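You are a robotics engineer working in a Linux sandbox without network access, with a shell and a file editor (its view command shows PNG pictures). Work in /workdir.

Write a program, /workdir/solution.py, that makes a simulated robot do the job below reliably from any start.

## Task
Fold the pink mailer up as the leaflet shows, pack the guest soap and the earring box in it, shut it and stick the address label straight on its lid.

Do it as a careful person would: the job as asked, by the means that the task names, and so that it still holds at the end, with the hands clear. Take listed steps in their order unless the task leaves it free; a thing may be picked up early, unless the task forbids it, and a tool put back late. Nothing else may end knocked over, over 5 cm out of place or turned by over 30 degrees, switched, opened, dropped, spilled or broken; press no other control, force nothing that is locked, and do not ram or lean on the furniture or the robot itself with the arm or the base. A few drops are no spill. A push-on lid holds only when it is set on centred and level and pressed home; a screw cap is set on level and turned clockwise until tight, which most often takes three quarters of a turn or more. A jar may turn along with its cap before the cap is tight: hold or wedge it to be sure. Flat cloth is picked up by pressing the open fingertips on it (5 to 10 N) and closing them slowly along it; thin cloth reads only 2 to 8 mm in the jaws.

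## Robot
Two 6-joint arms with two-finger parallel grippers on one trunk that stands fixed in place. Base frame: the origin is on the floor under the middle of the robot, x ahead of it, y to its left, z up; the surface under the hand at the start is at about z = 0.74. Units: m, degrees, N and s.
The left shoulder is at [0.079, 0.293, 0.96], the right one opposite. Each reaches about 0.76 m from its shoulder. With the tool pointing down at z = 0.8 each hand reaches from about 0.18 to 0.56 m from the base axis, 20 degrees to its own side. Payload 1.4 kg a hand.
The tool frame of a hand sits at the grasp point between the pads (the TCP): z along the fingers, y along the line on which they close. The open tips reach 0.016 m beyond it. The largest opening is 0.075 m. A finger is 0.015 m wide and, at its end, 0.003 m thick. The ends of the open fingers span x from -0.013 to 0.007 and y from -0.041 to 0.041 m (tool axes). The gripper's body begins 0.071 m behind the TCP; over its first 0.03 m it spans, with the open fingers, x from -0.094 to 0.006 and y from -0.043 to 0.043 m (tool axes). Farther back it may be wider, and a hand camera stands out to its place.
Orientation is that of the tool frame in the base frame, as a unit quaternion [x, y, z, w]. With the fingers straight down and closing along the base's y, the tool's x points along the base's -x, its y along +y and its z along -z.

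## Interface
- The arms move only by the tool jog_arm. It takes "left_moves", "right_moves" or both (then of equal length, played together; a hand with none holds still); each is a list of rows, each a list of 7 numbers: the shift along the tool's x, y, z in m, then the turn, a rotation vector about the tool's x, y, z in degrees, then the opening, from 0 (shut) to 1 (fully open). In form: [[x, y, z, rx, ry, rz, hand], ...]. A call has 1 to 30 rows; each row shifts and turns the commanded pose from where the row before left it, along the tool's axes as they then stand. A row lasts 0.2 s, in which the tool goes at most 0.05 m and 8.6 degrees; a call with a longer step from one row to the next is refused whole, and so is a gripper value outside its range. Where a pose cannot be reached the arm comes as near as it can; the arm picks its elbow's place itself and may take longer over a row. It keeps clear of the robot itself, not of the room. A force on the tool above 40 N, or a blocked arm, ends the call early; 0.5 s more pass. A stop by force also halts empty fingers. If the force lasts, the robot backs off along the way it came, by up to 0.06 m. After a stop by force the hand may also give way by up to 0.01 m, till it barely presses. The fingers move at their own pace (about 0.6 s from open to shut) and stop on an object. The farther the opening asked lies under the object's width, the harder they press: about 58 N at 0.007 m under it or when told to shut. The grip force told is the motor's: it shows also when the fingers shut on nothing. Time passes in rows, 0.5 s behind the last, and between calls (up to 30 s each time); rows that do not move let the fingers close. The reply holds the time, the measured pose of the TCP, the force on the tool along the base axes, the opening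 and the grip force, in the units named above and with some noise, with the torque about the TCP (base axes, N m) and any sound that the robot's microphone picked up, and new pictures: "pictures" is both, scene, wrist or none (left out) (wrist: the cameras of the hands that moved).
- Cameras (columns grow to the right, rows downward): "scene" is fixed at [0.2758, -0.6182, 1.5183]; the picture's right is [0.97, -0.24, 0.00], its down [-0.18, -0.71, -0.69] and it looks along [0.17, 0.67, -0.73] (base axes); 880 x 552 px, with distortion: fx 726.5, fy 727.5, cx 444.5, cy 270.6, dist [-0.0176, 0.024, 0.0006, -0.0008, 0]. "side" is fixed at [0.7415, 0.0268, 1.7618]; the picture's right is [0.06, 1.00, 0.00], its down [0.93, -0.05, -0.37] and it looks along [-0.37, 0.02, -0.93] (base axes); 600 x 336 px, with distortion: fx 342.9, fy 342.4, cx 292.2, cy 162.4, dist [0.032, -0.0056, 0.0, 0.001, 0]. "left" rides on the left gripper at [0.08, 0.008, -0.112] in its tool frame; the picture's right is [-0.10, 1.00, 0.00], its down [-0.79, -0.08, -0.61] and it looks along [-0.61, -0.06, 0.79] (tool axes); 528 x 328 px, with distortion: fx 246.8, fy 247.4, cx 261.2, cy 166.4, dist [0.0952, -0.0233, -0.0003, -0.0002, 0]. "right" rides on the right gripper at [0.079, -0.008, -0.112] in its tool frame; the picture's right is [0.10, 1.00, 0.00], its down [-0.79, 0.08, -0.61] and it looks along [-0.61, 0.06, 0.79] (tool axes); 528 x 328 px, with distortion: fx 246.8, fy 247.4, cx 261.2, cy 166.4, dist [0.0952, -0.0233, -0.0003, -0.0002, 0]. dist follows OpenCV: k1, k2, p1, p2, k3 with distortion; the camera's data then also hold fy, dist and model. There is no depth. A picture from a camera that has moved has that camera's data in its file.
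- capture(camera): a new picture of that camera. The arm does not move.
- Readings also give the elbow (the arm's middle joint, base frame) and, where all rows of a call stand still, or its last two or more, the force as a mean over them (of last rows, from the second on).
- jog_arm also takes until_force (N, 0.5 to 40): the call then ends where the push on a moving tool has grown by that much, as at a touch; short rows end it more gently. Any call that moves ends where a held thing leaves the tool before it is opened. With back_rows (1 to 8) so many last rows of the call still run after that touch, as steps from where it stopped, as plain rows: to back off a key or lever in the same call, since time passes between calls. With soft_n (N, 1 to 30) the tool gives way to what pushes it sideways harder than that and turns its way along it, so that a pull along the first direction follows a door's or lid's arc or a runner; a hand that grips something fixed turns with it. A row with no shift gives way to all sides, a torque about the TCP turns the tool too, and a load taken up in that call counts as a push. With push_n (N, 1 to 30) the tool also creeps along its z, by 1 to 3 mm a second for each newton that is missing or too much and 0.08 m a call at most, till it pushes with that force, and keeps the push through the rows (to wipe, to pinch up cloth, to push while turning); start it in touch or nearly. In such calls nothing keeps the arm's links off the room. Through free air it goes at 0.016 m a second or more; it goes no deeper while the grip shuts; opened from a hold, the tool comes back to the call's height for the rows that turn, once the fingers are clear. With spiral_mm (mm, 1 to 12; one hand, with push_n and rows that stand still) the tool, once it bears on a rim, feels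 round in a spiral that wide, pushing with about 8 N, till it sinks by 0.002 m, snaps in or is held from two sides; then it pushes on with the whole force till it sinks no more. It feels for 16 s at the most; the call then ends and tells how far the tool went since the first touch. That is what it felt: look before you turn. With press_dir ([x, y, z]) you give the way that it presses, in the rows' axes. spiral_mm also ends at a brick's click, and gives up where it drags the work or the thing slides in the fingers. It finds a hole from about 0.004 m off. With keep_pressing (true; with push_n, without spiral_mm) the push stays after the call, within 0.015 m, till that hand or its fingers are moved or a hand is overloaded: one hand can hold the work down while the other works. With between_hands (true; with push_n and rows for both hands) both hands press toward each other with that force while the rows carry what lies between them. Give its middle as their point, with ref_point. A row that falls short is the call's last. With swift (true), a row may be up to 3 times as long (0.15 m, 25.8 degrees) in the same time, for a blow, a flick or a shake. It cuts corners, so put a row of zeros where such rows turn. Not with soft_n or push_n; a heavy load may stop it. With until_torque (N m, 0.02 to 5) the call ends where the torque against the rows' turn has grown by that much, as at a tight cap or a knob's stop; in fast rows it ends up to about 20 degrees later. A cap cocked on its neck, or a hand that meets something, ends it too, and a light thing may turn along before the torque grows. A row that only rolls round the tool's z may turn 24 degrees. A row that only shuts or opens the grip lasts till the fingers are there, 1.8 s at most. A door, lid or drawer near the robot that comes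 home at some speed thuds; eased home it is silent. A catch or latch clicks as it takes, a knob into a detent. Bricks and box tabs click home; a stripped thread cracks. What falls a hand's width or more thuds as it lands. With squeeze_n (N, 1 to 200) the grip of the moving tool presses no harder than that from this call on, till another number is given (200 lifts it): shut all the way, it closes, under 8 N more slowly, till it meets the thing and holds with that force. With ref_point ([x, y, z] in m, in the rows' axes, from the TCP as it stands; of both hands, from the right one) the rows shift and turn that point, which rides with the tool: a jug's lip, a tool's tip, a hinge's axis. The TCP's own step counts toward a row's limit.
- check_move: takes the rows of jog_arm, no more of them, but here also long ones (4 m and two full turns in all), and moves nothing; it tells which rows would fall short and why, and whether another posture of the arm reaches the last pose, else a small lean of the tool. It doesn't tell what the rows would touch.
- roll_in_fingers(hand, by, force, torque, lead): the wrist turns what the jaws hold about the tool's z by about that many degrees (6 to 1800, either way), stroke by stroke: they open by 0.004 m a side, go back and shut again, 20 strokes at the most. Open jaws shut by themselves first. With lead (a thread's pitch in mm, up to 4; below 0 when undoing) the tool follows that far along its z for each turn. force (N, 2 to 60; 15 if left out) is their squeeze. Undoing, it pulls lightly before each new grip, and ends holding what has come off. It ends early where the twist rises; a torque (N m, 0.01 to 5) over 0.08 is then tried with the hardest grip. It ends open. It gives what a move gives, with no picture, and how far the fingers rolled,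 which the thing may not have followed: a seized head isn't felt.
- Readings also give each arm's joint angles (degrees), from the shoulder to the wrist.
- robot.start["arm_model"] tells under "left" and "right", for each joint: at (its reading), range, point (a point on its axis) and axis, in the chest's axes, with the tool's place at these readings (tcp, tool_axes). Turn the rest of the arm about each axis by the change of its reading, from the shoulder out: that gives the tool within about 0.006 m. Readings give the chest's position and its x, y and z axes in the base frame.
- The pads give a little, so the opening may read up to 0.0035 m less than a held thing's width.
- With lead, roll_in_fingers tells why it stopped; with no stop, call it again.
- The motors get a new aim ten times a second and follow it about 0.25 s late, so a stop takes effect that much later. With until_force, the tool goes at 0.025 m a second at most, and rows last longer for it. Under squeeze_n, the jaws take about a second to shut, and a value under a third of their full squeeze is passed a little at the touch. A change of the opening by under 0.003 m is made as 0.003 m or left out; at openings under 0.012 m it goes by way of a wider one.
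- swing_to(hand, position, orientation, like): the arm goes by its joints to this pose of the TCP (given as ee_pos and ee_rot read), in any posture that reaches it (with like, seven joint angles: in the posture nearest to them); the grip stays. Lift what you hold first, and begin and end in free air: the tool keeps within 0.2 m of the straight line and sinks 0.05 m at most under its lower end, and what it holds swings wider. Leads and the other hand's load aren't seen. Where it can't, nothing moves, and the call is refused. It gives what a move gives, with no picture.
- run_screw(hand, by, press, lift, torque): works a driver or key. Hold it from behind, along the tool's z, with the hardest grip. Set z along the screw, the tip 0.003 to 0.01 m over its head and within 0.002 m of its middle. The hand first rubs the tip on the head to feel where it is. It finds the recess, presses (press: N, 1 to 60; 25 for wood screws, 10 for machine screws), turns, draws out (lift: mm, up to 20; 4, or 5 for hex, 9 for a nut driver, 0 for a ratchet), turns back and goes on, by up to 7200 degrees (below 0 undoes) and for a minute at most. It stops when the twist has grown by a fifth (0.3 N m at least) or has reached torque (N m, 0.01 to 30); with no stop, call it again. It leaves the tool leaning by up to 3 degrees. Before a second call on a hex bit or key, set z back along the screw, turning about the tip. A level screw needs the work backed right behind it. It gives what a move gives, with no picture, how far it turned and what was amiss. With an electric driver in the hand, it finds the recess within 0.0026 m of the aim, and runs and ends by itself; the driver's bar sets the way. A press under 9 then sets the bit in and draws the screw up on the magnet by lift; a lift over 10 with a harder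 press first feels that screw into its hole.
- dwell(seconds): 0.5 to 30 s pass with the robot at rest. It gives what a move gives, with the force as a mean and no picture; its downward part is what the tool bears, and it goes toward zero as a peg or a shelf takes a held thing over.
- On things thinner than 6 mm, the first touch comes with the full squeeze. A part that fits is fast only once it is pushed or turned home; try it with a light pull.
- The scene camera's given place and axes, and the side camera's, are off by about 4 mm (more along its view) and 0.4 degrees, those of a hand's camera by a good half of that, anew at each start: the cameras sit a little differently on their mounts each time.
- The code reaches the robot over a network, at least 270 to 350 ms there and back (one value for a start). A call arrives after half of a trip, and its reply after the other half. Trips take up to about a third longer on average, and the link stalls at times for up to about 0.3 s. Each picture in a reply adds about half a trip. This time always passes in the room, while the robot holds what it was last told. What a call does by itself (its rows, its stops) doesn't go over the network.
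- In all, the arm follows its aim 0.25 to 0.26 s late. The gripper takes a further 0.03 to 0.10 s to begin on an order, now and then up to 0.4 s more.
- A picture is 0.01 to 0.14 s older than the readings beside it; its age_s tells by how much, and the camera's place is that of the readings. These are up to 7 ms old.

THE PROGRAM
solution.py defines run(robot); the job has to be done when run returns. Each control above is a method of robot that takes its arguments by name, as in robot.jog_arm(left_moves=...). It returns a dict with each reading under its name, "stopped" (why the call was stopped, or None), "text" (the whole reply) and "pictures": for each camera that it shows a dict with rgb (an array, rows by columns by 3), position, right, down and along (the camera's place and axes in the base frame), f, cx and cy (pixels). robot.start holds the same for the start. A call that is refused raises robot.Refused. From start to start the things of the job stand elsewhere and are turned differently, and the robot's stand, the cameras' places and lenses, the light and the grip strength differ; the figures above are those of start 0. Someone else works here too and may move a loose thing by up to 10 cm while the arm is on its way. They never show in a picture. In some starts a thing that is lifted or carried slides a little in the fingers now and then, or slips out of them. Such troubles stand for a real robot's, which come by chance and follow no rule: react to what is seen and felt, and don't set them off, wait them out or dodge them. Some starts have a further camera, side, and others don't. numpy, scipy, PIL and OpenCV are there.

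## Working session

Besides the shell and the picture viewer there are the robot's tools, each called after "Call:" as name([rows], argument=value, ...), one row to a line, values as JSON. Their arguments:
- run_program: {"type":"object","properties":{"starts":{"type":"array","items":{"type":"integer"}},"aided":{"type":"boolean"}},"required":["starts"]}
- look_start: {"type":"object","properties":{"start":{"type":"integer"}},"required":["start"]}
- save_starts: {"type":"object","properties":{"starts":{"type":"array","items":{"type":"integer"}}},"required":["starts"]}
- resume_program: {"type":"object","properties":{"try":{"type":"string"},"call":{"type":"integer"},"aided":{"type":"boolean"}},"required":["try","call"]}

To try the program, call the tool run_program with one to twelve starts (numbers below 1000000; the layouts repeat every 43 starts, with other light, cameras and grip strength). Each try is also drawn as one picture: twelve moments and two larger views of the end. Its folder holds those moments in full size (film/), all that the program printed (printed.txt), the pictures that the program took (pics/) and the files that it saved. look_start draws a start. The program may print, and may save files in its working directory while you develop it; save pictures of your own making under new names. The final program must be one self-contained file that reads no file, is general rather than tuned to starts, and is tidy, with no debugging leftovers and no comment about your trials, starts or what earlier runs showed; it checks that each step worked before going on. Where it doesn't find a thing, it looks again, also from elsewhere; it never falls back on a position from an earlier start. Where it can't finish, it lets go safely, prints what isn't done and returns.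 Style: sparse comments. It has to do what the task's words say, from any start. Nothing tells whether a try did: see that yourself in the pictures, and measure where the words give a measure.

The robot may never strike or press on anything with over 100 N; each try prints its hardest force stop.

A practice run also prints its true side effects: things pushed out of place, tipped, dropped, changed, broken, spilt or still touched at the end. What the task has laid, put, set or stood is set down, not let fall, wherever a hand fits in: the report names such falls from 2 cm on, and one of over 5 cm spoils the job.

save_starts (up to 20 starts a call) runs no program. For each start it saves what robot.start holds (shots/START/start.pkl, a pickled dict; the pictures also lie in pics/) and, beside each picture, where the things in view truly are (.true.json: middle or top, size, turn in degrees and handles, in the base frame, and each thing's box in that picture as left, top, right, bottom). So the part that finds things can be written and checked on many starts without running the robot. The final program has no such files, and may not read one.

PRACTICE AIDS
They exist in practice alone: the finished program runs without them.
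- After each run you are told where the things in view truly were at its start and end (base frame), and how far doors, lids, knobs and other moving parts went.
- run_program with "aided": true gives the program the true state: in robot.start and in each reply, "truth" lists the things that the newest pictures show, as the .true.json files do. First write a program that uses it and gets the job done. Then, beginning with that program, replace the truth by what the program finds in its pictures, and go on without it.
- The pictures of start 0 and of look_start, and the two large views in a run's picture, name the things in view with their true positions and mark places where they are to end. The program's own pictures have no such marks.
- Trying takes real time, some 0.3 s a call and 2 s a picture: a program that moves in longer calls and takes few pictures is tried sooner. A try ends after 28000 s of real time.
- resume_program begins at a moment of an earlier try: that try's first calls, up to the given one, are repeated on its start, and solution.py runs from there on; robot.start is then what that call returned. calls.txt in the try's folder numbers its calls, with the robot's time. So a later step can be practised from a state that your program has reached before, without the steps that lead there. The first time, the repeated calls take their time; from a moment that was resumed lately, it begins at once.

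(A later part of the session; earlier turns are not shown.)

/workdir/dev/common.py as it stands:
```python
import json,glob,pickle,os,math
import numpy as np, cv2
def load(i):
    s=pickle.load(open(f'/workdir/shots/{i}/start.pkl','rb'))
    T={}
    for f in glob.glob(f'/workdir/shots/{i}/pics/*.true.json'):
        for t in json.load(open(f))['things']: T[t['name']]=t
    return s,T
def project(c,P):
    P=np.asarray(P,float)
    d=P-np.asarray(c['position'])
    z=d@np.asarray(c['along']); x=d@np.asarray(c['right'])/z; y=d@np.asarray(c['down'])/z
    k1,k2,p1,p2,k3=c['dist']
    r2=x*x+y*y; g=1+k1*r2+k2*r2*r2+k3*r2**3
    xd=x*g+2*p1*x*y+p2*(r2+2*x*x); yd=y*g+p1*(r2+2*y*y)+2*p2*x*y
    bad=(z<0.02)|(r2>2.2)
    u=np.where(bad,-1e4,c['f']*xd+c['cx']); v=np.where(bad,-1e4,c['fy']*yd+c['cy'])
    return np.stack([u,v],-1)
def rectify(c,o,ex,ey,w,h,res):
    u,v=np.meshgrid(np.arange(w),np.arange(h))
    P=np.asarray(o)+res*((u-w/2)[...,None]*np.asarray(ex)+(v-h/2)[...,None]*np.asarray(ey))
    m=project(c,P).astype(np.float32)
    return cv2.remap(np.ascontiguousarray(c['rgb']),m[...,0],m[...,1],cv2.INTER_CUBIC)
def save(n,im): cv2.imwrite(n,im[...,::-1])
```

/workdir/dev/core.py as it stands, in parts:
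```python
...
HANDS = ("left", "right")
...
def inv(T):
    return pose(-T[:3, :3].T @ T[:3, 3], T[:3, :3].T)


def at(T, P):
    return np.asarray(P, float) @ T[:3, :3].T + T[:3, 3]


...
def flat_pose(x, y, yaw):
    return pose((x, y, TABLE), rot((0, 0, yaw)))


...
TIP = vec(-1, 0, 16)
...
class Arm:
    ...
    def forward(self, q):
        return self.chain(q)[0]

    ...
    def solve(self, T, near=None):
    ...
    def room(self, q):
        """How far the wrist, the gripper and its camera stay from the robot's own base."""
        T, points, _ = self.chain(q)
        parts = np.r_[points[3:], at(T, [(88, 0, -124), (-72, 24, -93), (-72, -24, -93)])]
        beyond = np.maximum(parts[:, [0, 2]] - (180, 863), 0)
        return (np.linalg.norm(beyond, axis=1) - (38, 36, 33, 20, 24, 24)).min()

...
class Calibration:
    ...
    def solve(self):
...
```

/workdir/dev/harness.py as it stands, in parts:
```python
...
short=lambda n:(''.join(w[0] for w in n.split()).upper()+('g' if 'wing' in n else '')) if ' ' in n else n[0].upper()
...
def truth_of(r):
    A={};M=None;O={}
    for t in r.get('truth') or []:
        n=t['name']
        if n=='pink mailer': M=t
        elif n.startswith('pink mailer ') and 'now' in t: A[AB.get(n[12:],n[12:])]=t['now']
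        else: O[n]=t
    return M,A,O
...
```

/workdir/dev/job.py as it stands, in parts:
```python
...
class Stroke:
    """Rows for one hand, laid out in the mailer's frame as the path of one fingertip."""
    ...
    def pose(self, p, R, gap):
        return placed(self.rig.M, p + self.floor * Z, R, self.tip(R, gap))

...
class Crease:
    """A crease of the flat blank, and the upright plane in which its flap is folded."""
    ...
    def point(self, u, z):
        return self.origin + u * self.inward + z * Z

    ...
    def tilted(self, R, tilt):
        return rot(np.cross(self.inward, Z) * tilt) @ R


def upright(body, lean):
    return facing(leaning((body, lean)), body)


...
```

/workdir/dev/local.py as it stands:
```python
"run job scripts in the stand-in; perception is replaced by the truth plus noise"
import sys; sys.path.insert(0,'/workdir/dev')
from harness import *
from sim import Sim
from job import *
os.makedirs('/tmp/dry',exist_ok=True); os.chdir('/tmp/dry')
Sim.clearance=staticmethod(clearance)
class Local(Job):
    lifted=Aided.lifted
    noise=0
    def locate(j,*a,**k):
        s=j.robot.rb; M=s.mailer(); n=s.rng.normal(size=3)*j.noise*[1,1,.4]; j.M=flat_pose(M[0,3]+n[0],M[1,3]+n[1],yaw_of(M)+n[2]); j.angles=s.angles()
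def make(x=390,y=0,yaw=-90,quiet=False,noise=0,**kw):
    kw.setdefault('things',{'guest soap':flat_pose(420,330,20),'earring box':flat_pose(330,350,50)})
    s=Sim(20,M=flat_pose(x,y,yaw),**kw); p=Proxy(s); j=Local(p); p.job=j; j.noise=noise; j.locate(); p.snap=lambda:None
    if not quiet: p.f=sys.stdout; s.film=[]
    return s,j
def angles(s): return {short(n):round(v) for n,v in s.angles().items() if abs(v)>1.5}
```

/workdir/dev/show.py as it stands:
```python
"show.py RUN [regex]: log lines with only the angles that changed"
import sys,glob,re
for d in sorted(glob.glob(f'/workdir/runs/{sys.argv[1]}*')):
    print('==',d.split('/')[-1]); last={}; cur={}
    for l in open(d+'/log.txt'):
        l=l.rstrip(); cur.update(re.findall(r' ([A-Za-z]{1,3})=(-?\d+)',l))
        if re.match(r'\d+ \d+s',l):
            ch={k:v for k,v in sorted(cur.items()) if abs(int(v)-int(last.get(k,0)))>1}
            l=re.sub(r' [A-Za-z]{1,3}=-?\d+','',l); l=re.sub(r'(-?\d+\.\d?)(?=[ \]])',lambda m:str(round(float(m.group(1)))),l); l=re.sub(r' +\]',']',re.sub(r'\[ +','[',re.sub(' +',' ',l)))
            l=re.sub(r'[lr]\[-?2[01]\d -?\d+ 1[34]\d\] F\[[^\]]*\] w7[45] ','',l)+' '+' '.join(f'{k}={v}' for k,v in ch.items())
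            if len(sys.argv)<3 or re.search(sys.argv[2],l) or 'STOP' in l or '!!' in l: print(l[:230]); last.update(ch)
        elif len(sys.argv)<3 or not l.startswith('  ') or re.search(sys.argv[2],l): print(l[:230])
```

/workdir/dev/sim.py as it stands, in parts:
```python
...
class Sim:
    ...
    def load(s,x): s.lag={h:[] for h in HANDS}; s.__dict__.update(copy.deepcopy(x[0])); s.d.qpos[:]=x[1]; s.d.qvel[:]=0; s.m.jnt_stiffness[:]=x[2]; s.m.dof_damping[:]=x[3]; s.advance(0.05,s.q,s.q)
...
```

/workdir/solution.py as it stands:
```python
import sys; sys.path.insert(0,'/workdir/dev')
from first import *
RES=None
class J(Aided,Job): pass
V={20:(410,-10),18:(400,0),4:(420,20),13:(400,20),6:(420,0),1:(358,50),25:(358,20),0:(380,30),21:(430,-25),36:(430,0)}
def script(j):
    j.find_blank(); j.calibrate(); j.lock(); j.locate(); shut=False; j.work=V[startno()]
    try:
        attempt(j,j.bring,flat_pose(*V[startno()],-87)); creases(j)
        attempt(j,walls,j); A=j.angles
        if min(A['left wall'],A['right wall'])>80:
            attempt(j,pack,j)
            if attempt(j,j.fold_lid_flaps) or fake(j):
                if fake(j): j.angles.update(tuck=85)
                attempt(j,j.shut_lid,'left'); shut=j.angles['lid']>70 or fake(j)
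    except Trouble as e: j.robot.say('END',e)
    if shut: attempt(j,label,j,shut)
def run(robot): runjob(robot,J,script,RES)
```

View /workdir/out/a.png

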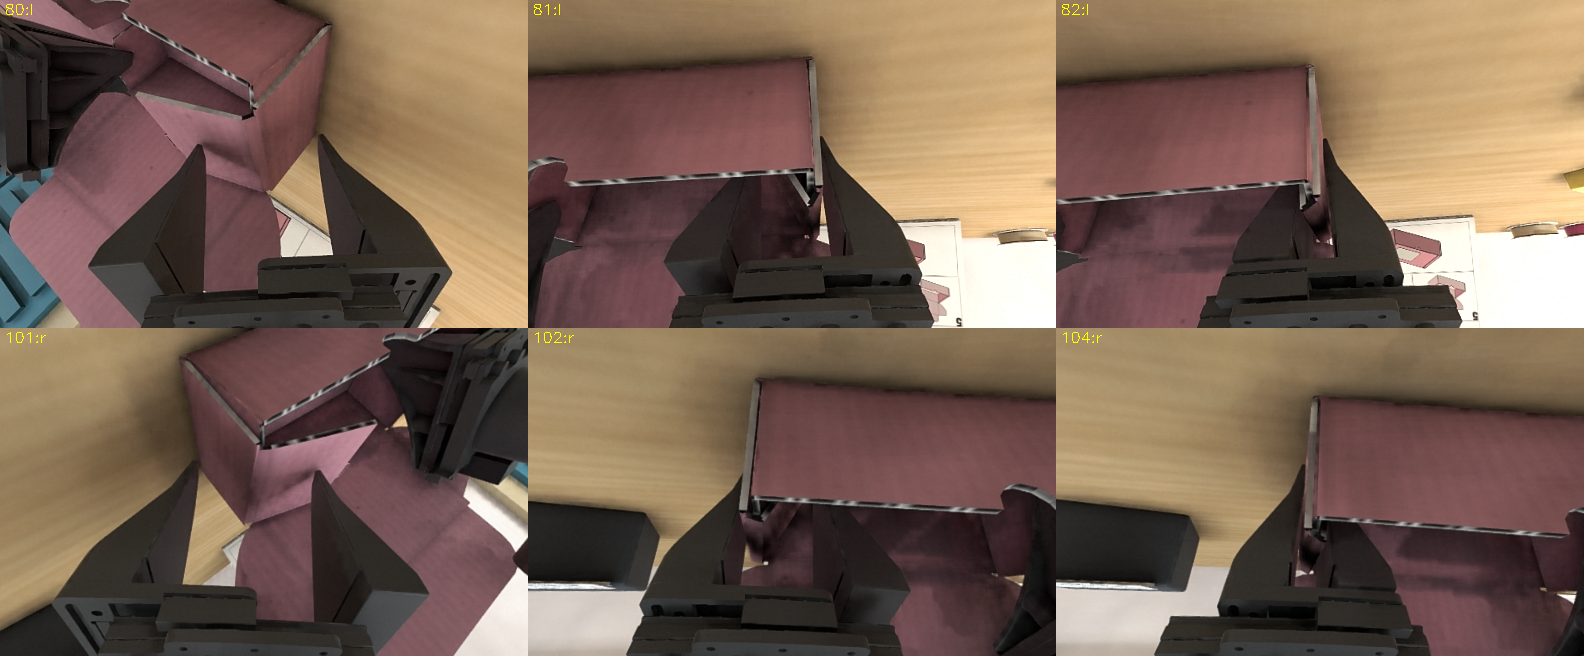

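```bash
cd /workdir
cat > /tmp/fo.py <<'E'
import sys,pickle,glob; sys.path.insert(0,'/workdir/dev')
from harness import *
for d in sorted(sum((glob.glob(f'/workdir/runs/{a}') for a in sys.argv[1:]),[])):
    try: L=pickle.load(open(d+'/log.pkl','rb')); S=pickle.load(open(d+'/states.pkl','rb'))
    except Exception: continue
    for e in L:
        M,A,O=truth_of(e)
        if A.get('front',0)>135:
            J=pickle.loads(S[e['n']]); o=''
            for h in HANDS:
                a=J['arms'][h]; q=np.array(e[h+'_joint angles'])[Arm.JOINTS]; o+=f" {h[0]}{at(inv(e['M'])@a.forward(q+a.error),TIP).round()} F{np.round(e['M'][:3,:3].T@np.array(e[h+'_contact_force']))}"
            print(d.split('/')[-1][:3],d.split('start')[1],e['n'],' '.join(f"{short(n)}={A[n]:.0f}" for n in('front','left front ear','right front ear','left wall','right wall') if n in A),o,'t',M and M['tilt'],(e.get('stopped') or '')[:20])
E
python /tmp/fo.py '02[2345]*' '041*' '044*' | cut -c1-170; for s in 21 18 36; do python dev/show.py 044_start$s ' F=|STOP' | grep -v '^  ' | cut -c1-170 | sed -n 1,16p; done
```

```text
025 18 60 F=143 LFE=-14 RFE=-14 LW=-0 RW=1  l[-26.   1.  42.] F[-3. -7. 13.] r[14. 23.  0.] F[-2. -2. 17.] t 0 
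025 18 61 F=150 LFE=-37 RFE=-37 LW=0 RW=1  l[-12.   6.  36.] F[ -2. -10.  18.] r[14. 23.  1.] F[-2.  2. 18.] t 0 
025 18 62 F=162 LFE=-79 RFE=-79 LW=0 RW=1  l[-13.   9.  26.] F[ -3. -10.  25.] r[14. 23.  1.] F[-2. -2. 14.] t 0 
025 18 63 F=162 LFE=-79 RFE=-79 LW=0 RW=1  l[-17.   4.  19.] F[-1. -6. 26.] r[14. 23.  1.] F[-3.  2. 16.] t 0 
025 4 63 F=142 LFE=-13 RFE=-13 LW=2 RW=-0  l[-25.  -3.  39.] F[-3. -7. 12.] r[12. 22.  2.] F[-0. -2. 19.] t 0 
025 4 64 F=152 LFE=-41 RFE=-41 LW=2 RW=-0  l[-26.   1.  30.] F[ -6. -10.  26.] r[12. 22.  2.] F[-0. -1. 19.] t 0 
025 4 65 F=162 LFE=-79 RFE=-79 LW=2 RW=0  l[-26.   3.  19.] F[ -6. -12.  29.] r[13. 23.  2.] F[-0. -2. 18.] t 0 
025 4 66 F=162 LFE=-79 RFE=-79 LW=2 RW=0  l[-28.   1.  15.] F[ -8. -11.  38.] r[12. 23.  2.] F[-0. -0. 19.] t 0 
041 13 65 F=150 LFE=-43 RFE=-43 LW=0 RW=0  l[-35.   1.  36.] F[-1. -1.  7.] r[27. 22.  8.] F[-0.  4.  7.] t 0 stopped in row 6 (le
041 18 59 F=151 LFE=-43 RFE=-43 LW=0 RW=0  l[-33.   4.  34.] F[-1. -2. 10.] r[27. 25.  4.] F[ 2. -2.  4.] t 0 stopped in row 6 (le
041 20 47 F=150 LFE=-41 RFE=-41 LW=0 RW=0  l[-33.   2.  34.] F[-3. -4. 10.] r[28. 19.  7.] F[2. 1. 7.] t 0 stopped in row 6 (le
041 4 56 F=161 LFE=-77 RFE=-77 LW=0 RW=0  l[-13.   3.  21.] F[ 0. -6. 25.] r[30. 20.  2.] F[-0.  1. 20.] t 0 
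041 6 57 F=161 LFE=-76 RFE=-76 LW=0 RW=1  l[-16.   3.  22.] F[ 3. -7. 24.] r[29. 22.  3.] F[ 0.  1. 20.] t 0 
041 61 61 F=156 LFE=-61 RFE=-61 LW=0 RW=0  l[-24.  12.  36.] F[0. 0. 5.] r[31. 24.  4.] F[1. 0. 5.] t 0 stopped in row 7 (le
041 63 47 F=162 LFE=-78 RFE=-78 LW=0 RW=1  l[-20.   3.  20.] F[ 2. -6. 26.] r[30. 14.  4.] F[ 2.  1. 21.] t 0 
044 13 48 F=154 LFE=-52 RFE=-52 LW=0 RW=0  l[-31.   7.  32.] F[ 1. -6. 17.] r[53. 20.  4.] F[-0.  3. 19.] t 0 
044 18 42 F=149 LFE=-33 RFE=-33 LW=0 RW=0  l[-37.   0.  30.] F[-0. -9. 23.] r[34. 26. -0.] F[-0.  3. 17.] t 0 
044 21 58 F=141 LFE=-12 RFE=-12 LW=0 RW=0  l[-45.   5.  29.] F[-2. -9. 22.] r[31. 26.  1.] F[ 0.  3. 18.] t 0 
044 25 43 F=152 LFE=-43 RFE=-43 LW=0 RW=-0  l[-37.   0.  30.] F[ -2. -10.  23.] r[33. 20.  2.] F[-0.  5. 21.] t 0 
044 36 59 F=148 LFE=-28 RFE=-28 LW=0 RW=0  l[-41.  -0.  28.] F[ -0. -10.  20.] r[30. 20.  3.] F[ 1.  3. 21.] t 0 
044 4 39 F=152 LFE=-44 RFE=-44 LW=0 RW=0  l[-36.   4.  30.] F[ -0. -10.  20.] r[33. 20.  1.] F[ 0.  5. 21.] t 0 
== 044_start21
56 179s fold_front:290 r[30 22 5] F[2 0 24] w0 M(-8,-4,1,t11) B=20 F=16 LBE=92 LW=2 RBE=90 RW=3
57 182s fold_front:296 l[-47 -23 46] F[-5 -8 -2] w30 r[29 28 2] F[-2 1 18] w0 M(-14,9,-6,t2) F=79 RW=1
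58 184s fold_front:302 l[-45 5 28] F[-2 -9 22] w28 r[31 26 1] F[0 3 18] w0 M(-12,7,-5) F=141 LFE=-12 LW=0 RFE=-12
59 187s let_up:235 l[-32 -70 89] F[3 2 -2] w25 r[31 29 1] F[-1 3 18] w0 M(-12,7,-5) F=74 LFE=-0 RFE=-0
64 198s slide:536 l[-52 -2 9] F[-2 -5 2] w0 r[67 -5 6] F[1 -4 0] w0 M(-0,-24,-0) STOP row 3 (left hand): the force on the tool passed its limit at 40 
TROUBLE bring stopped in row 3 (left hand): the force on the tool passed its limit at 40 N (the readings are from after the stop); the commanded pose is now the measured 
70 216s fold_front_ear:336 l[-57 -51 29] F[-1 2 0] w13 M(-9,-2,-0) F=81 LFE=172
71 218s fold_front_ear:336 l[-56 -47 30] F[1 3 0] w8 M(-9,-4,1) F=89
72 221s fold_front_ear:339 l[-112 -52 81] F[0 0 -2] w62 M(-9,-4,1) F=72 LFE=95
76 238s fold_front_ear:336 r[58 -51 30] F[1 3 0] w13 M(-7,-3,1) F=86 LFE=92 RFE=167
77 239s fold_front_ear:336 r[57 -50 30] F[2 -2 -1] w7 M(-7,-3,1) F=89 RFE=172
78 243s fold_front_ear:339 r[112 -53 81] F[-1 0 -3] w62 M(-7,-3,1) F=73 RFE=96
117 363s let_go:419 r[88 5 114] F[0 1 -3] w30 M(-4,-4,1) B=91 F=79 LBE=90 LFE=90 LI=119 LT=61 LW=90 RW=34
124 386s walls:47 M(-10,-3,1) F=81 LI=74 LT=34 LW=55 LWg=-2 RFE=90 RI=112 RT=68 RW=90
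130 405s lock:28 r[88 -5 19] F[-1 2 0] w9 M(-8,-5,1) B=79 F=79 RI=120 RT=60
== 044_start18
35 111s fold_front:290 r[30 20 5] F[5 0 28] w0 M(-12,-4,2,t17) B=25 F=14 LBE=92 LW=3 RBE=91 RW=4
36 114s fold_front:296 l[-47 -25 45] F[-4 -10 -1] w30 r[29 28 3] F[0 3 21] w0 M(-18,11,-6,t8) F=64 RFE=-2 RW=2
TROUBLE fold_front the front wall did not come up ['fold_front:299']
37 117s clear:189 M(1,13,-8,t26) F=31 LW=0 RW=0
41 128s fold_front:296 l[-43 -22 49] F[-1 -9 2] w31 r[32 31 0] F[-1 2 17] w0 M(-15,6,-4) F=90
42 131s fold_front:302 l[-38 0 30] F[0 -9 23] w26 r[34 26 0] F[0 3 17] w0 M(-13,-1,-0) F=149 LFE=-33 RFE=-33
43 133s let_up:235 l[-34 -68 88] F[-1 3 -1] w25 r[33 28 1] F[0 2 19] w0 M(-13,-1,-0) F=79 LFE=-27 RFE=-27
51 156s slide:532 l[-62 -14 9] F[-1 -4 1] w0 r[49 23 6] F[-1 2 3] w0 M(-16,-8,6) STOP row 4 (right hand): the force on the tool passed its limit at 40 B=6 RBE=100
TROUBLE bring stopped in row 4 (right hand): the force on the tool passed its limit at 40 N (the readings are from after the stop); the commanded pose is now the measured
57 174s fold_front_ear:336 l[-58 -46 29] F[-1 5 0] w22 M(-12,-2,1) B=9 F=83 LFE=156 RBE=92
58 176s fold_front_ear:336 l[-56 -49 29] F[-3 -4 0] w8 M(-12,-4,2) F=89 LFE=172
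59 179s fold_front_ear:339 l[-113 -50 83] F[1 0 -4] w58 M(-12,-4,2) F=76 LFE=93
63 196s fold_front_ear:336 r[56 -52 29] F[1 1 2] w7 M(-11,-2,2) F=90 RFE=172
64 199s fold_front_ear:339 r[112 -52 82] F[0 0 -3] w58 M(-11,-2,2) F=78 RFE=93
68 210s slide:532 l[-60 -5 8] F[-3 6 8] w0 r[53 25 5] F[6 -4 9] w0 M(-13,-7,6) F=72 RBE=96
== 044_start36
57 177s fold_front:290 r[30 20 8] F[1 1 23] w0 M(1,3,0,t9) B=20 F=24 LBE=92 LW=2 RBE=91 RW=3
58 179s fold_front:296 l[-47 -21 48] F[-5 -7 -1] w30 r[28 27 4] F[0 1 19] w0 M(-4,17,-7) F=87 LW=0 RW=1
59 181s fold_front:302 l[-41 0 28] F[0 -10 20] w25 r[31 20 4] F[1 3 21] w0 M(-2,9,-3) F=148 LFE=-28 RFE=-28
60 184s let_up:235 l[-32 -67 88] F[1 2 -3] w25 r[31 23 4] F[0 -3 19] w0 M(-2,9,-3) F=77 LFE=-16 RFE=-16
70 214s fold_front_ear:336 l[-56 -49 31] F[-1 1 4] w7 M(-1,7,-1) B=15 F=89 LFE=172
72 218s fold_front_ear:339 l[-111 -48 83] F[1 0 -3] w59 M(-1,7,-1) F=75 LFE=96
76 234s fold_front_ear:336 r[58 -51 30] F[1 3 0] w12 M(0,7,1) F=85 RFE=169
77 236s fold_front_ear:336 r[57 -50 30] F[3 -4 -1] w7 M(0,6,1) F=89 RFE=172
78 239s fold_front_ear:339 r[112 -51 83] F[-1 0 -3] w60 M(0,6,1) F=68 RFE=78
103 324s lock_side:408 l[-90 -9 17] F[-4 -1 12] w12 M(3,13,-4) B=90 F=66 LBE=90 LFE=90 LI=115 LT=65 LW=90 RBE=88 RFE=82 RW=33
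wall 2099
```

```bash
cd /workdir && cat > /tmp/q.py <<'E'
import sys; sys.path.insert(0,'/workdir/dev')
from local import *
s,j=make(410,-25,-90,quiet=True)
arm=j.arms['right']
for xw in (358,388,410):
 for yw in (-30,30):
  for lean,y in((27,-13),(36,10),(45,22)):
    j.M=flat_pose(xw,yw,-90); c=Crease((93.3,y),-X,128); o=''
    for (u,z,t,g) in ((-133,60,42,0),(-102,47,42,0),(24,92,42,70),(31,14,0,37),(4,9,0,0)):
        R=c.tilted(upright(Y,lean),t); st=Stroke(j,'right',R,-X,g); T=st.pose(c.point(u,z),R,g)
        try: q=arm.solve(T); o+=f' [{q[2]:.0f} {q[3]:.0f} {q[4]:.0f} r{arm.room(q):.0f} c{at(T,(88,0,-124))[2]-740:.0f}]'
        except Trouble as e: o+=' X'
    print(xw,yw,lean,o)
E
python /tmp/q.py
```

```text
358 -30 27  [144 0 45 r7 c125] [148 -12 48 r7 c112] [151 -24 61 r9 c133] [132 3 106 r7 c101] [133 1 106 r7 c96]
358 -30 36  [150 -19 46 r18 c108] [153 -31 50 r18 c95] [155 -38 67 r18 c116] [136 -9 111 r18 c78] [137 -11 111 r18 c73]
358 -30 45  [157 -41 49 r22 c90] [160 -53 55 r22 c77] [159 -54 75 r22 c98] [141 -23 117 r22 c54] [142 -26 116 r22 c49]
358 30 27  [150 -15 51 r7 c125] [152 -25 55 r7 c112] [148 -28 69 r9 c133] [120 10 109 r7 c101] [122 8 109 r7 c96]
358 30 36  [155 -32 55 r18 c108] [156 -42 60 r18 c95] [151 -40 77 r18 c116] [124 -1 115 r18 c78] [126 -3 115 r18 c73]
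358 30 45  [161 -52 61 r22 c90] [161 -61 67 r22 c77] [154 -53 86 r22 c98] [129 -14 122 r22 c54] [131 -16 121 r22 c49]
388 -30 27  [138 0 46 r37 c125] [142 -10 48 r37 c112] [144 -21 60 r38 c133] [126 5 105 r37 c101] [127 3 104 r37 c96]
388 -30 36  [143 -18 47 r48 c108] [147 -29 51 r48 c95] [148 -35 66 r48 c116] [130 -8 110 r48 c78] [131 -10 109 r48 c73]
388 -30 45  [151 -39 51 r52 c90] [153 -49 56 r52 c77] [153 -50 74 r52 c98] [135 -22 115 r52 c54] [137 -25 114 r52 c49]
388 30 27  [143 -13 51 r37 c125] [145 -22 55 r37 c112] [141 -25 68 r38 c133] [115 12 108 r37 c101] [117 10 107 r37 c96]
388 30 36  [148 -30 55 r48 c108] [149 -38 60 r48 c95] [144 -36 75 r48 c116] [119 0 113 r48 c78] [121 -2 113 r48 c73]
388 30 45  [154 -49 61 r52 c90] [154 -55 66 r52 c77] [148 -49 84 r52 c98] [124 -13 120 r52 c54] [126 -16 119 r52 c49]
410 -30 27  [133 1 46 r59 c125] [136 -9 49 r59 c112] [139 -18 59 r60 c133] [121 6 104 r59 c101] [122 4 104 r59 c96]
410 -30 36  [138 -17 48 r70 c108] [141 -26 52 r70 c95] [142 -32 65 r70 c116] [125 -6 109 r70 c78] [127 -8 108 r70 c73]
410 -30 45  [146 -38 51 r74 c90] [148 -46 56 r74 c77] [147 -47 73 r74 c98] [131 -21 113 r74 c54] [132 -23 113 r74 c49]
410 30 27  [138 -11 51 r59 c125] [140 -19 55 r59 c112] [136 -22 66 r60 c133] [110 13 107 r59 c101] [112 11 107 r59 c96]
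410 30 36  [143 -28 55 r70 c108] [143 -35 60 r70 c95] [139 -34 74 r70 c116] [114 1 112 r70 c78] [116 -1 112 r70 c73]
410 30 45  [149 -46 61 r74 c90] [149 -52 66 r74 c77] [143 -47 82 r74 c98] [120 -12 118 r74 c54] [122 -15 118 r74 c49]
```

```bash
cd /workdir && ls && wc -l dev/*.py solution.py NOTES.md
```

```text
NOTES.md
dev
out
pics
runs
shots
solution.py
start0
    24 dev/common.py
   628 dev/core.py
   623 dev/core_ctx11.py
     5 dev/dry.py
    96 dev/exp.py
   102 dev/first.py
    29 dev/fric.py
    26 dev/geom.py
   130 dev/harness.py
   600 dev/job.py
   564 dev/job_ctx10.py
   584 dev/job_ctx11.py
   392 dev/job_ctx9.py
   155 dev/job_old.py
    24 dev/kfit.py
    24 dev/kin.py
    74 dev/lib.py
    18 dev/local.py
    59 dev/outl.py
     8 dev/pics.py
    16 dev/replay.py
    30 dev/scan.py
    20 dev/sheet.py
    12 dev/show.py
   143 dev/sim.py
    22 dev/stiff.py
    15 dev/summ.py
    26 dev/t_fing.py
    15 dev/t_fing2.py
    35 dev/wfit.py
    18 solution.py
    42 NOTES.md
  4559 total
```

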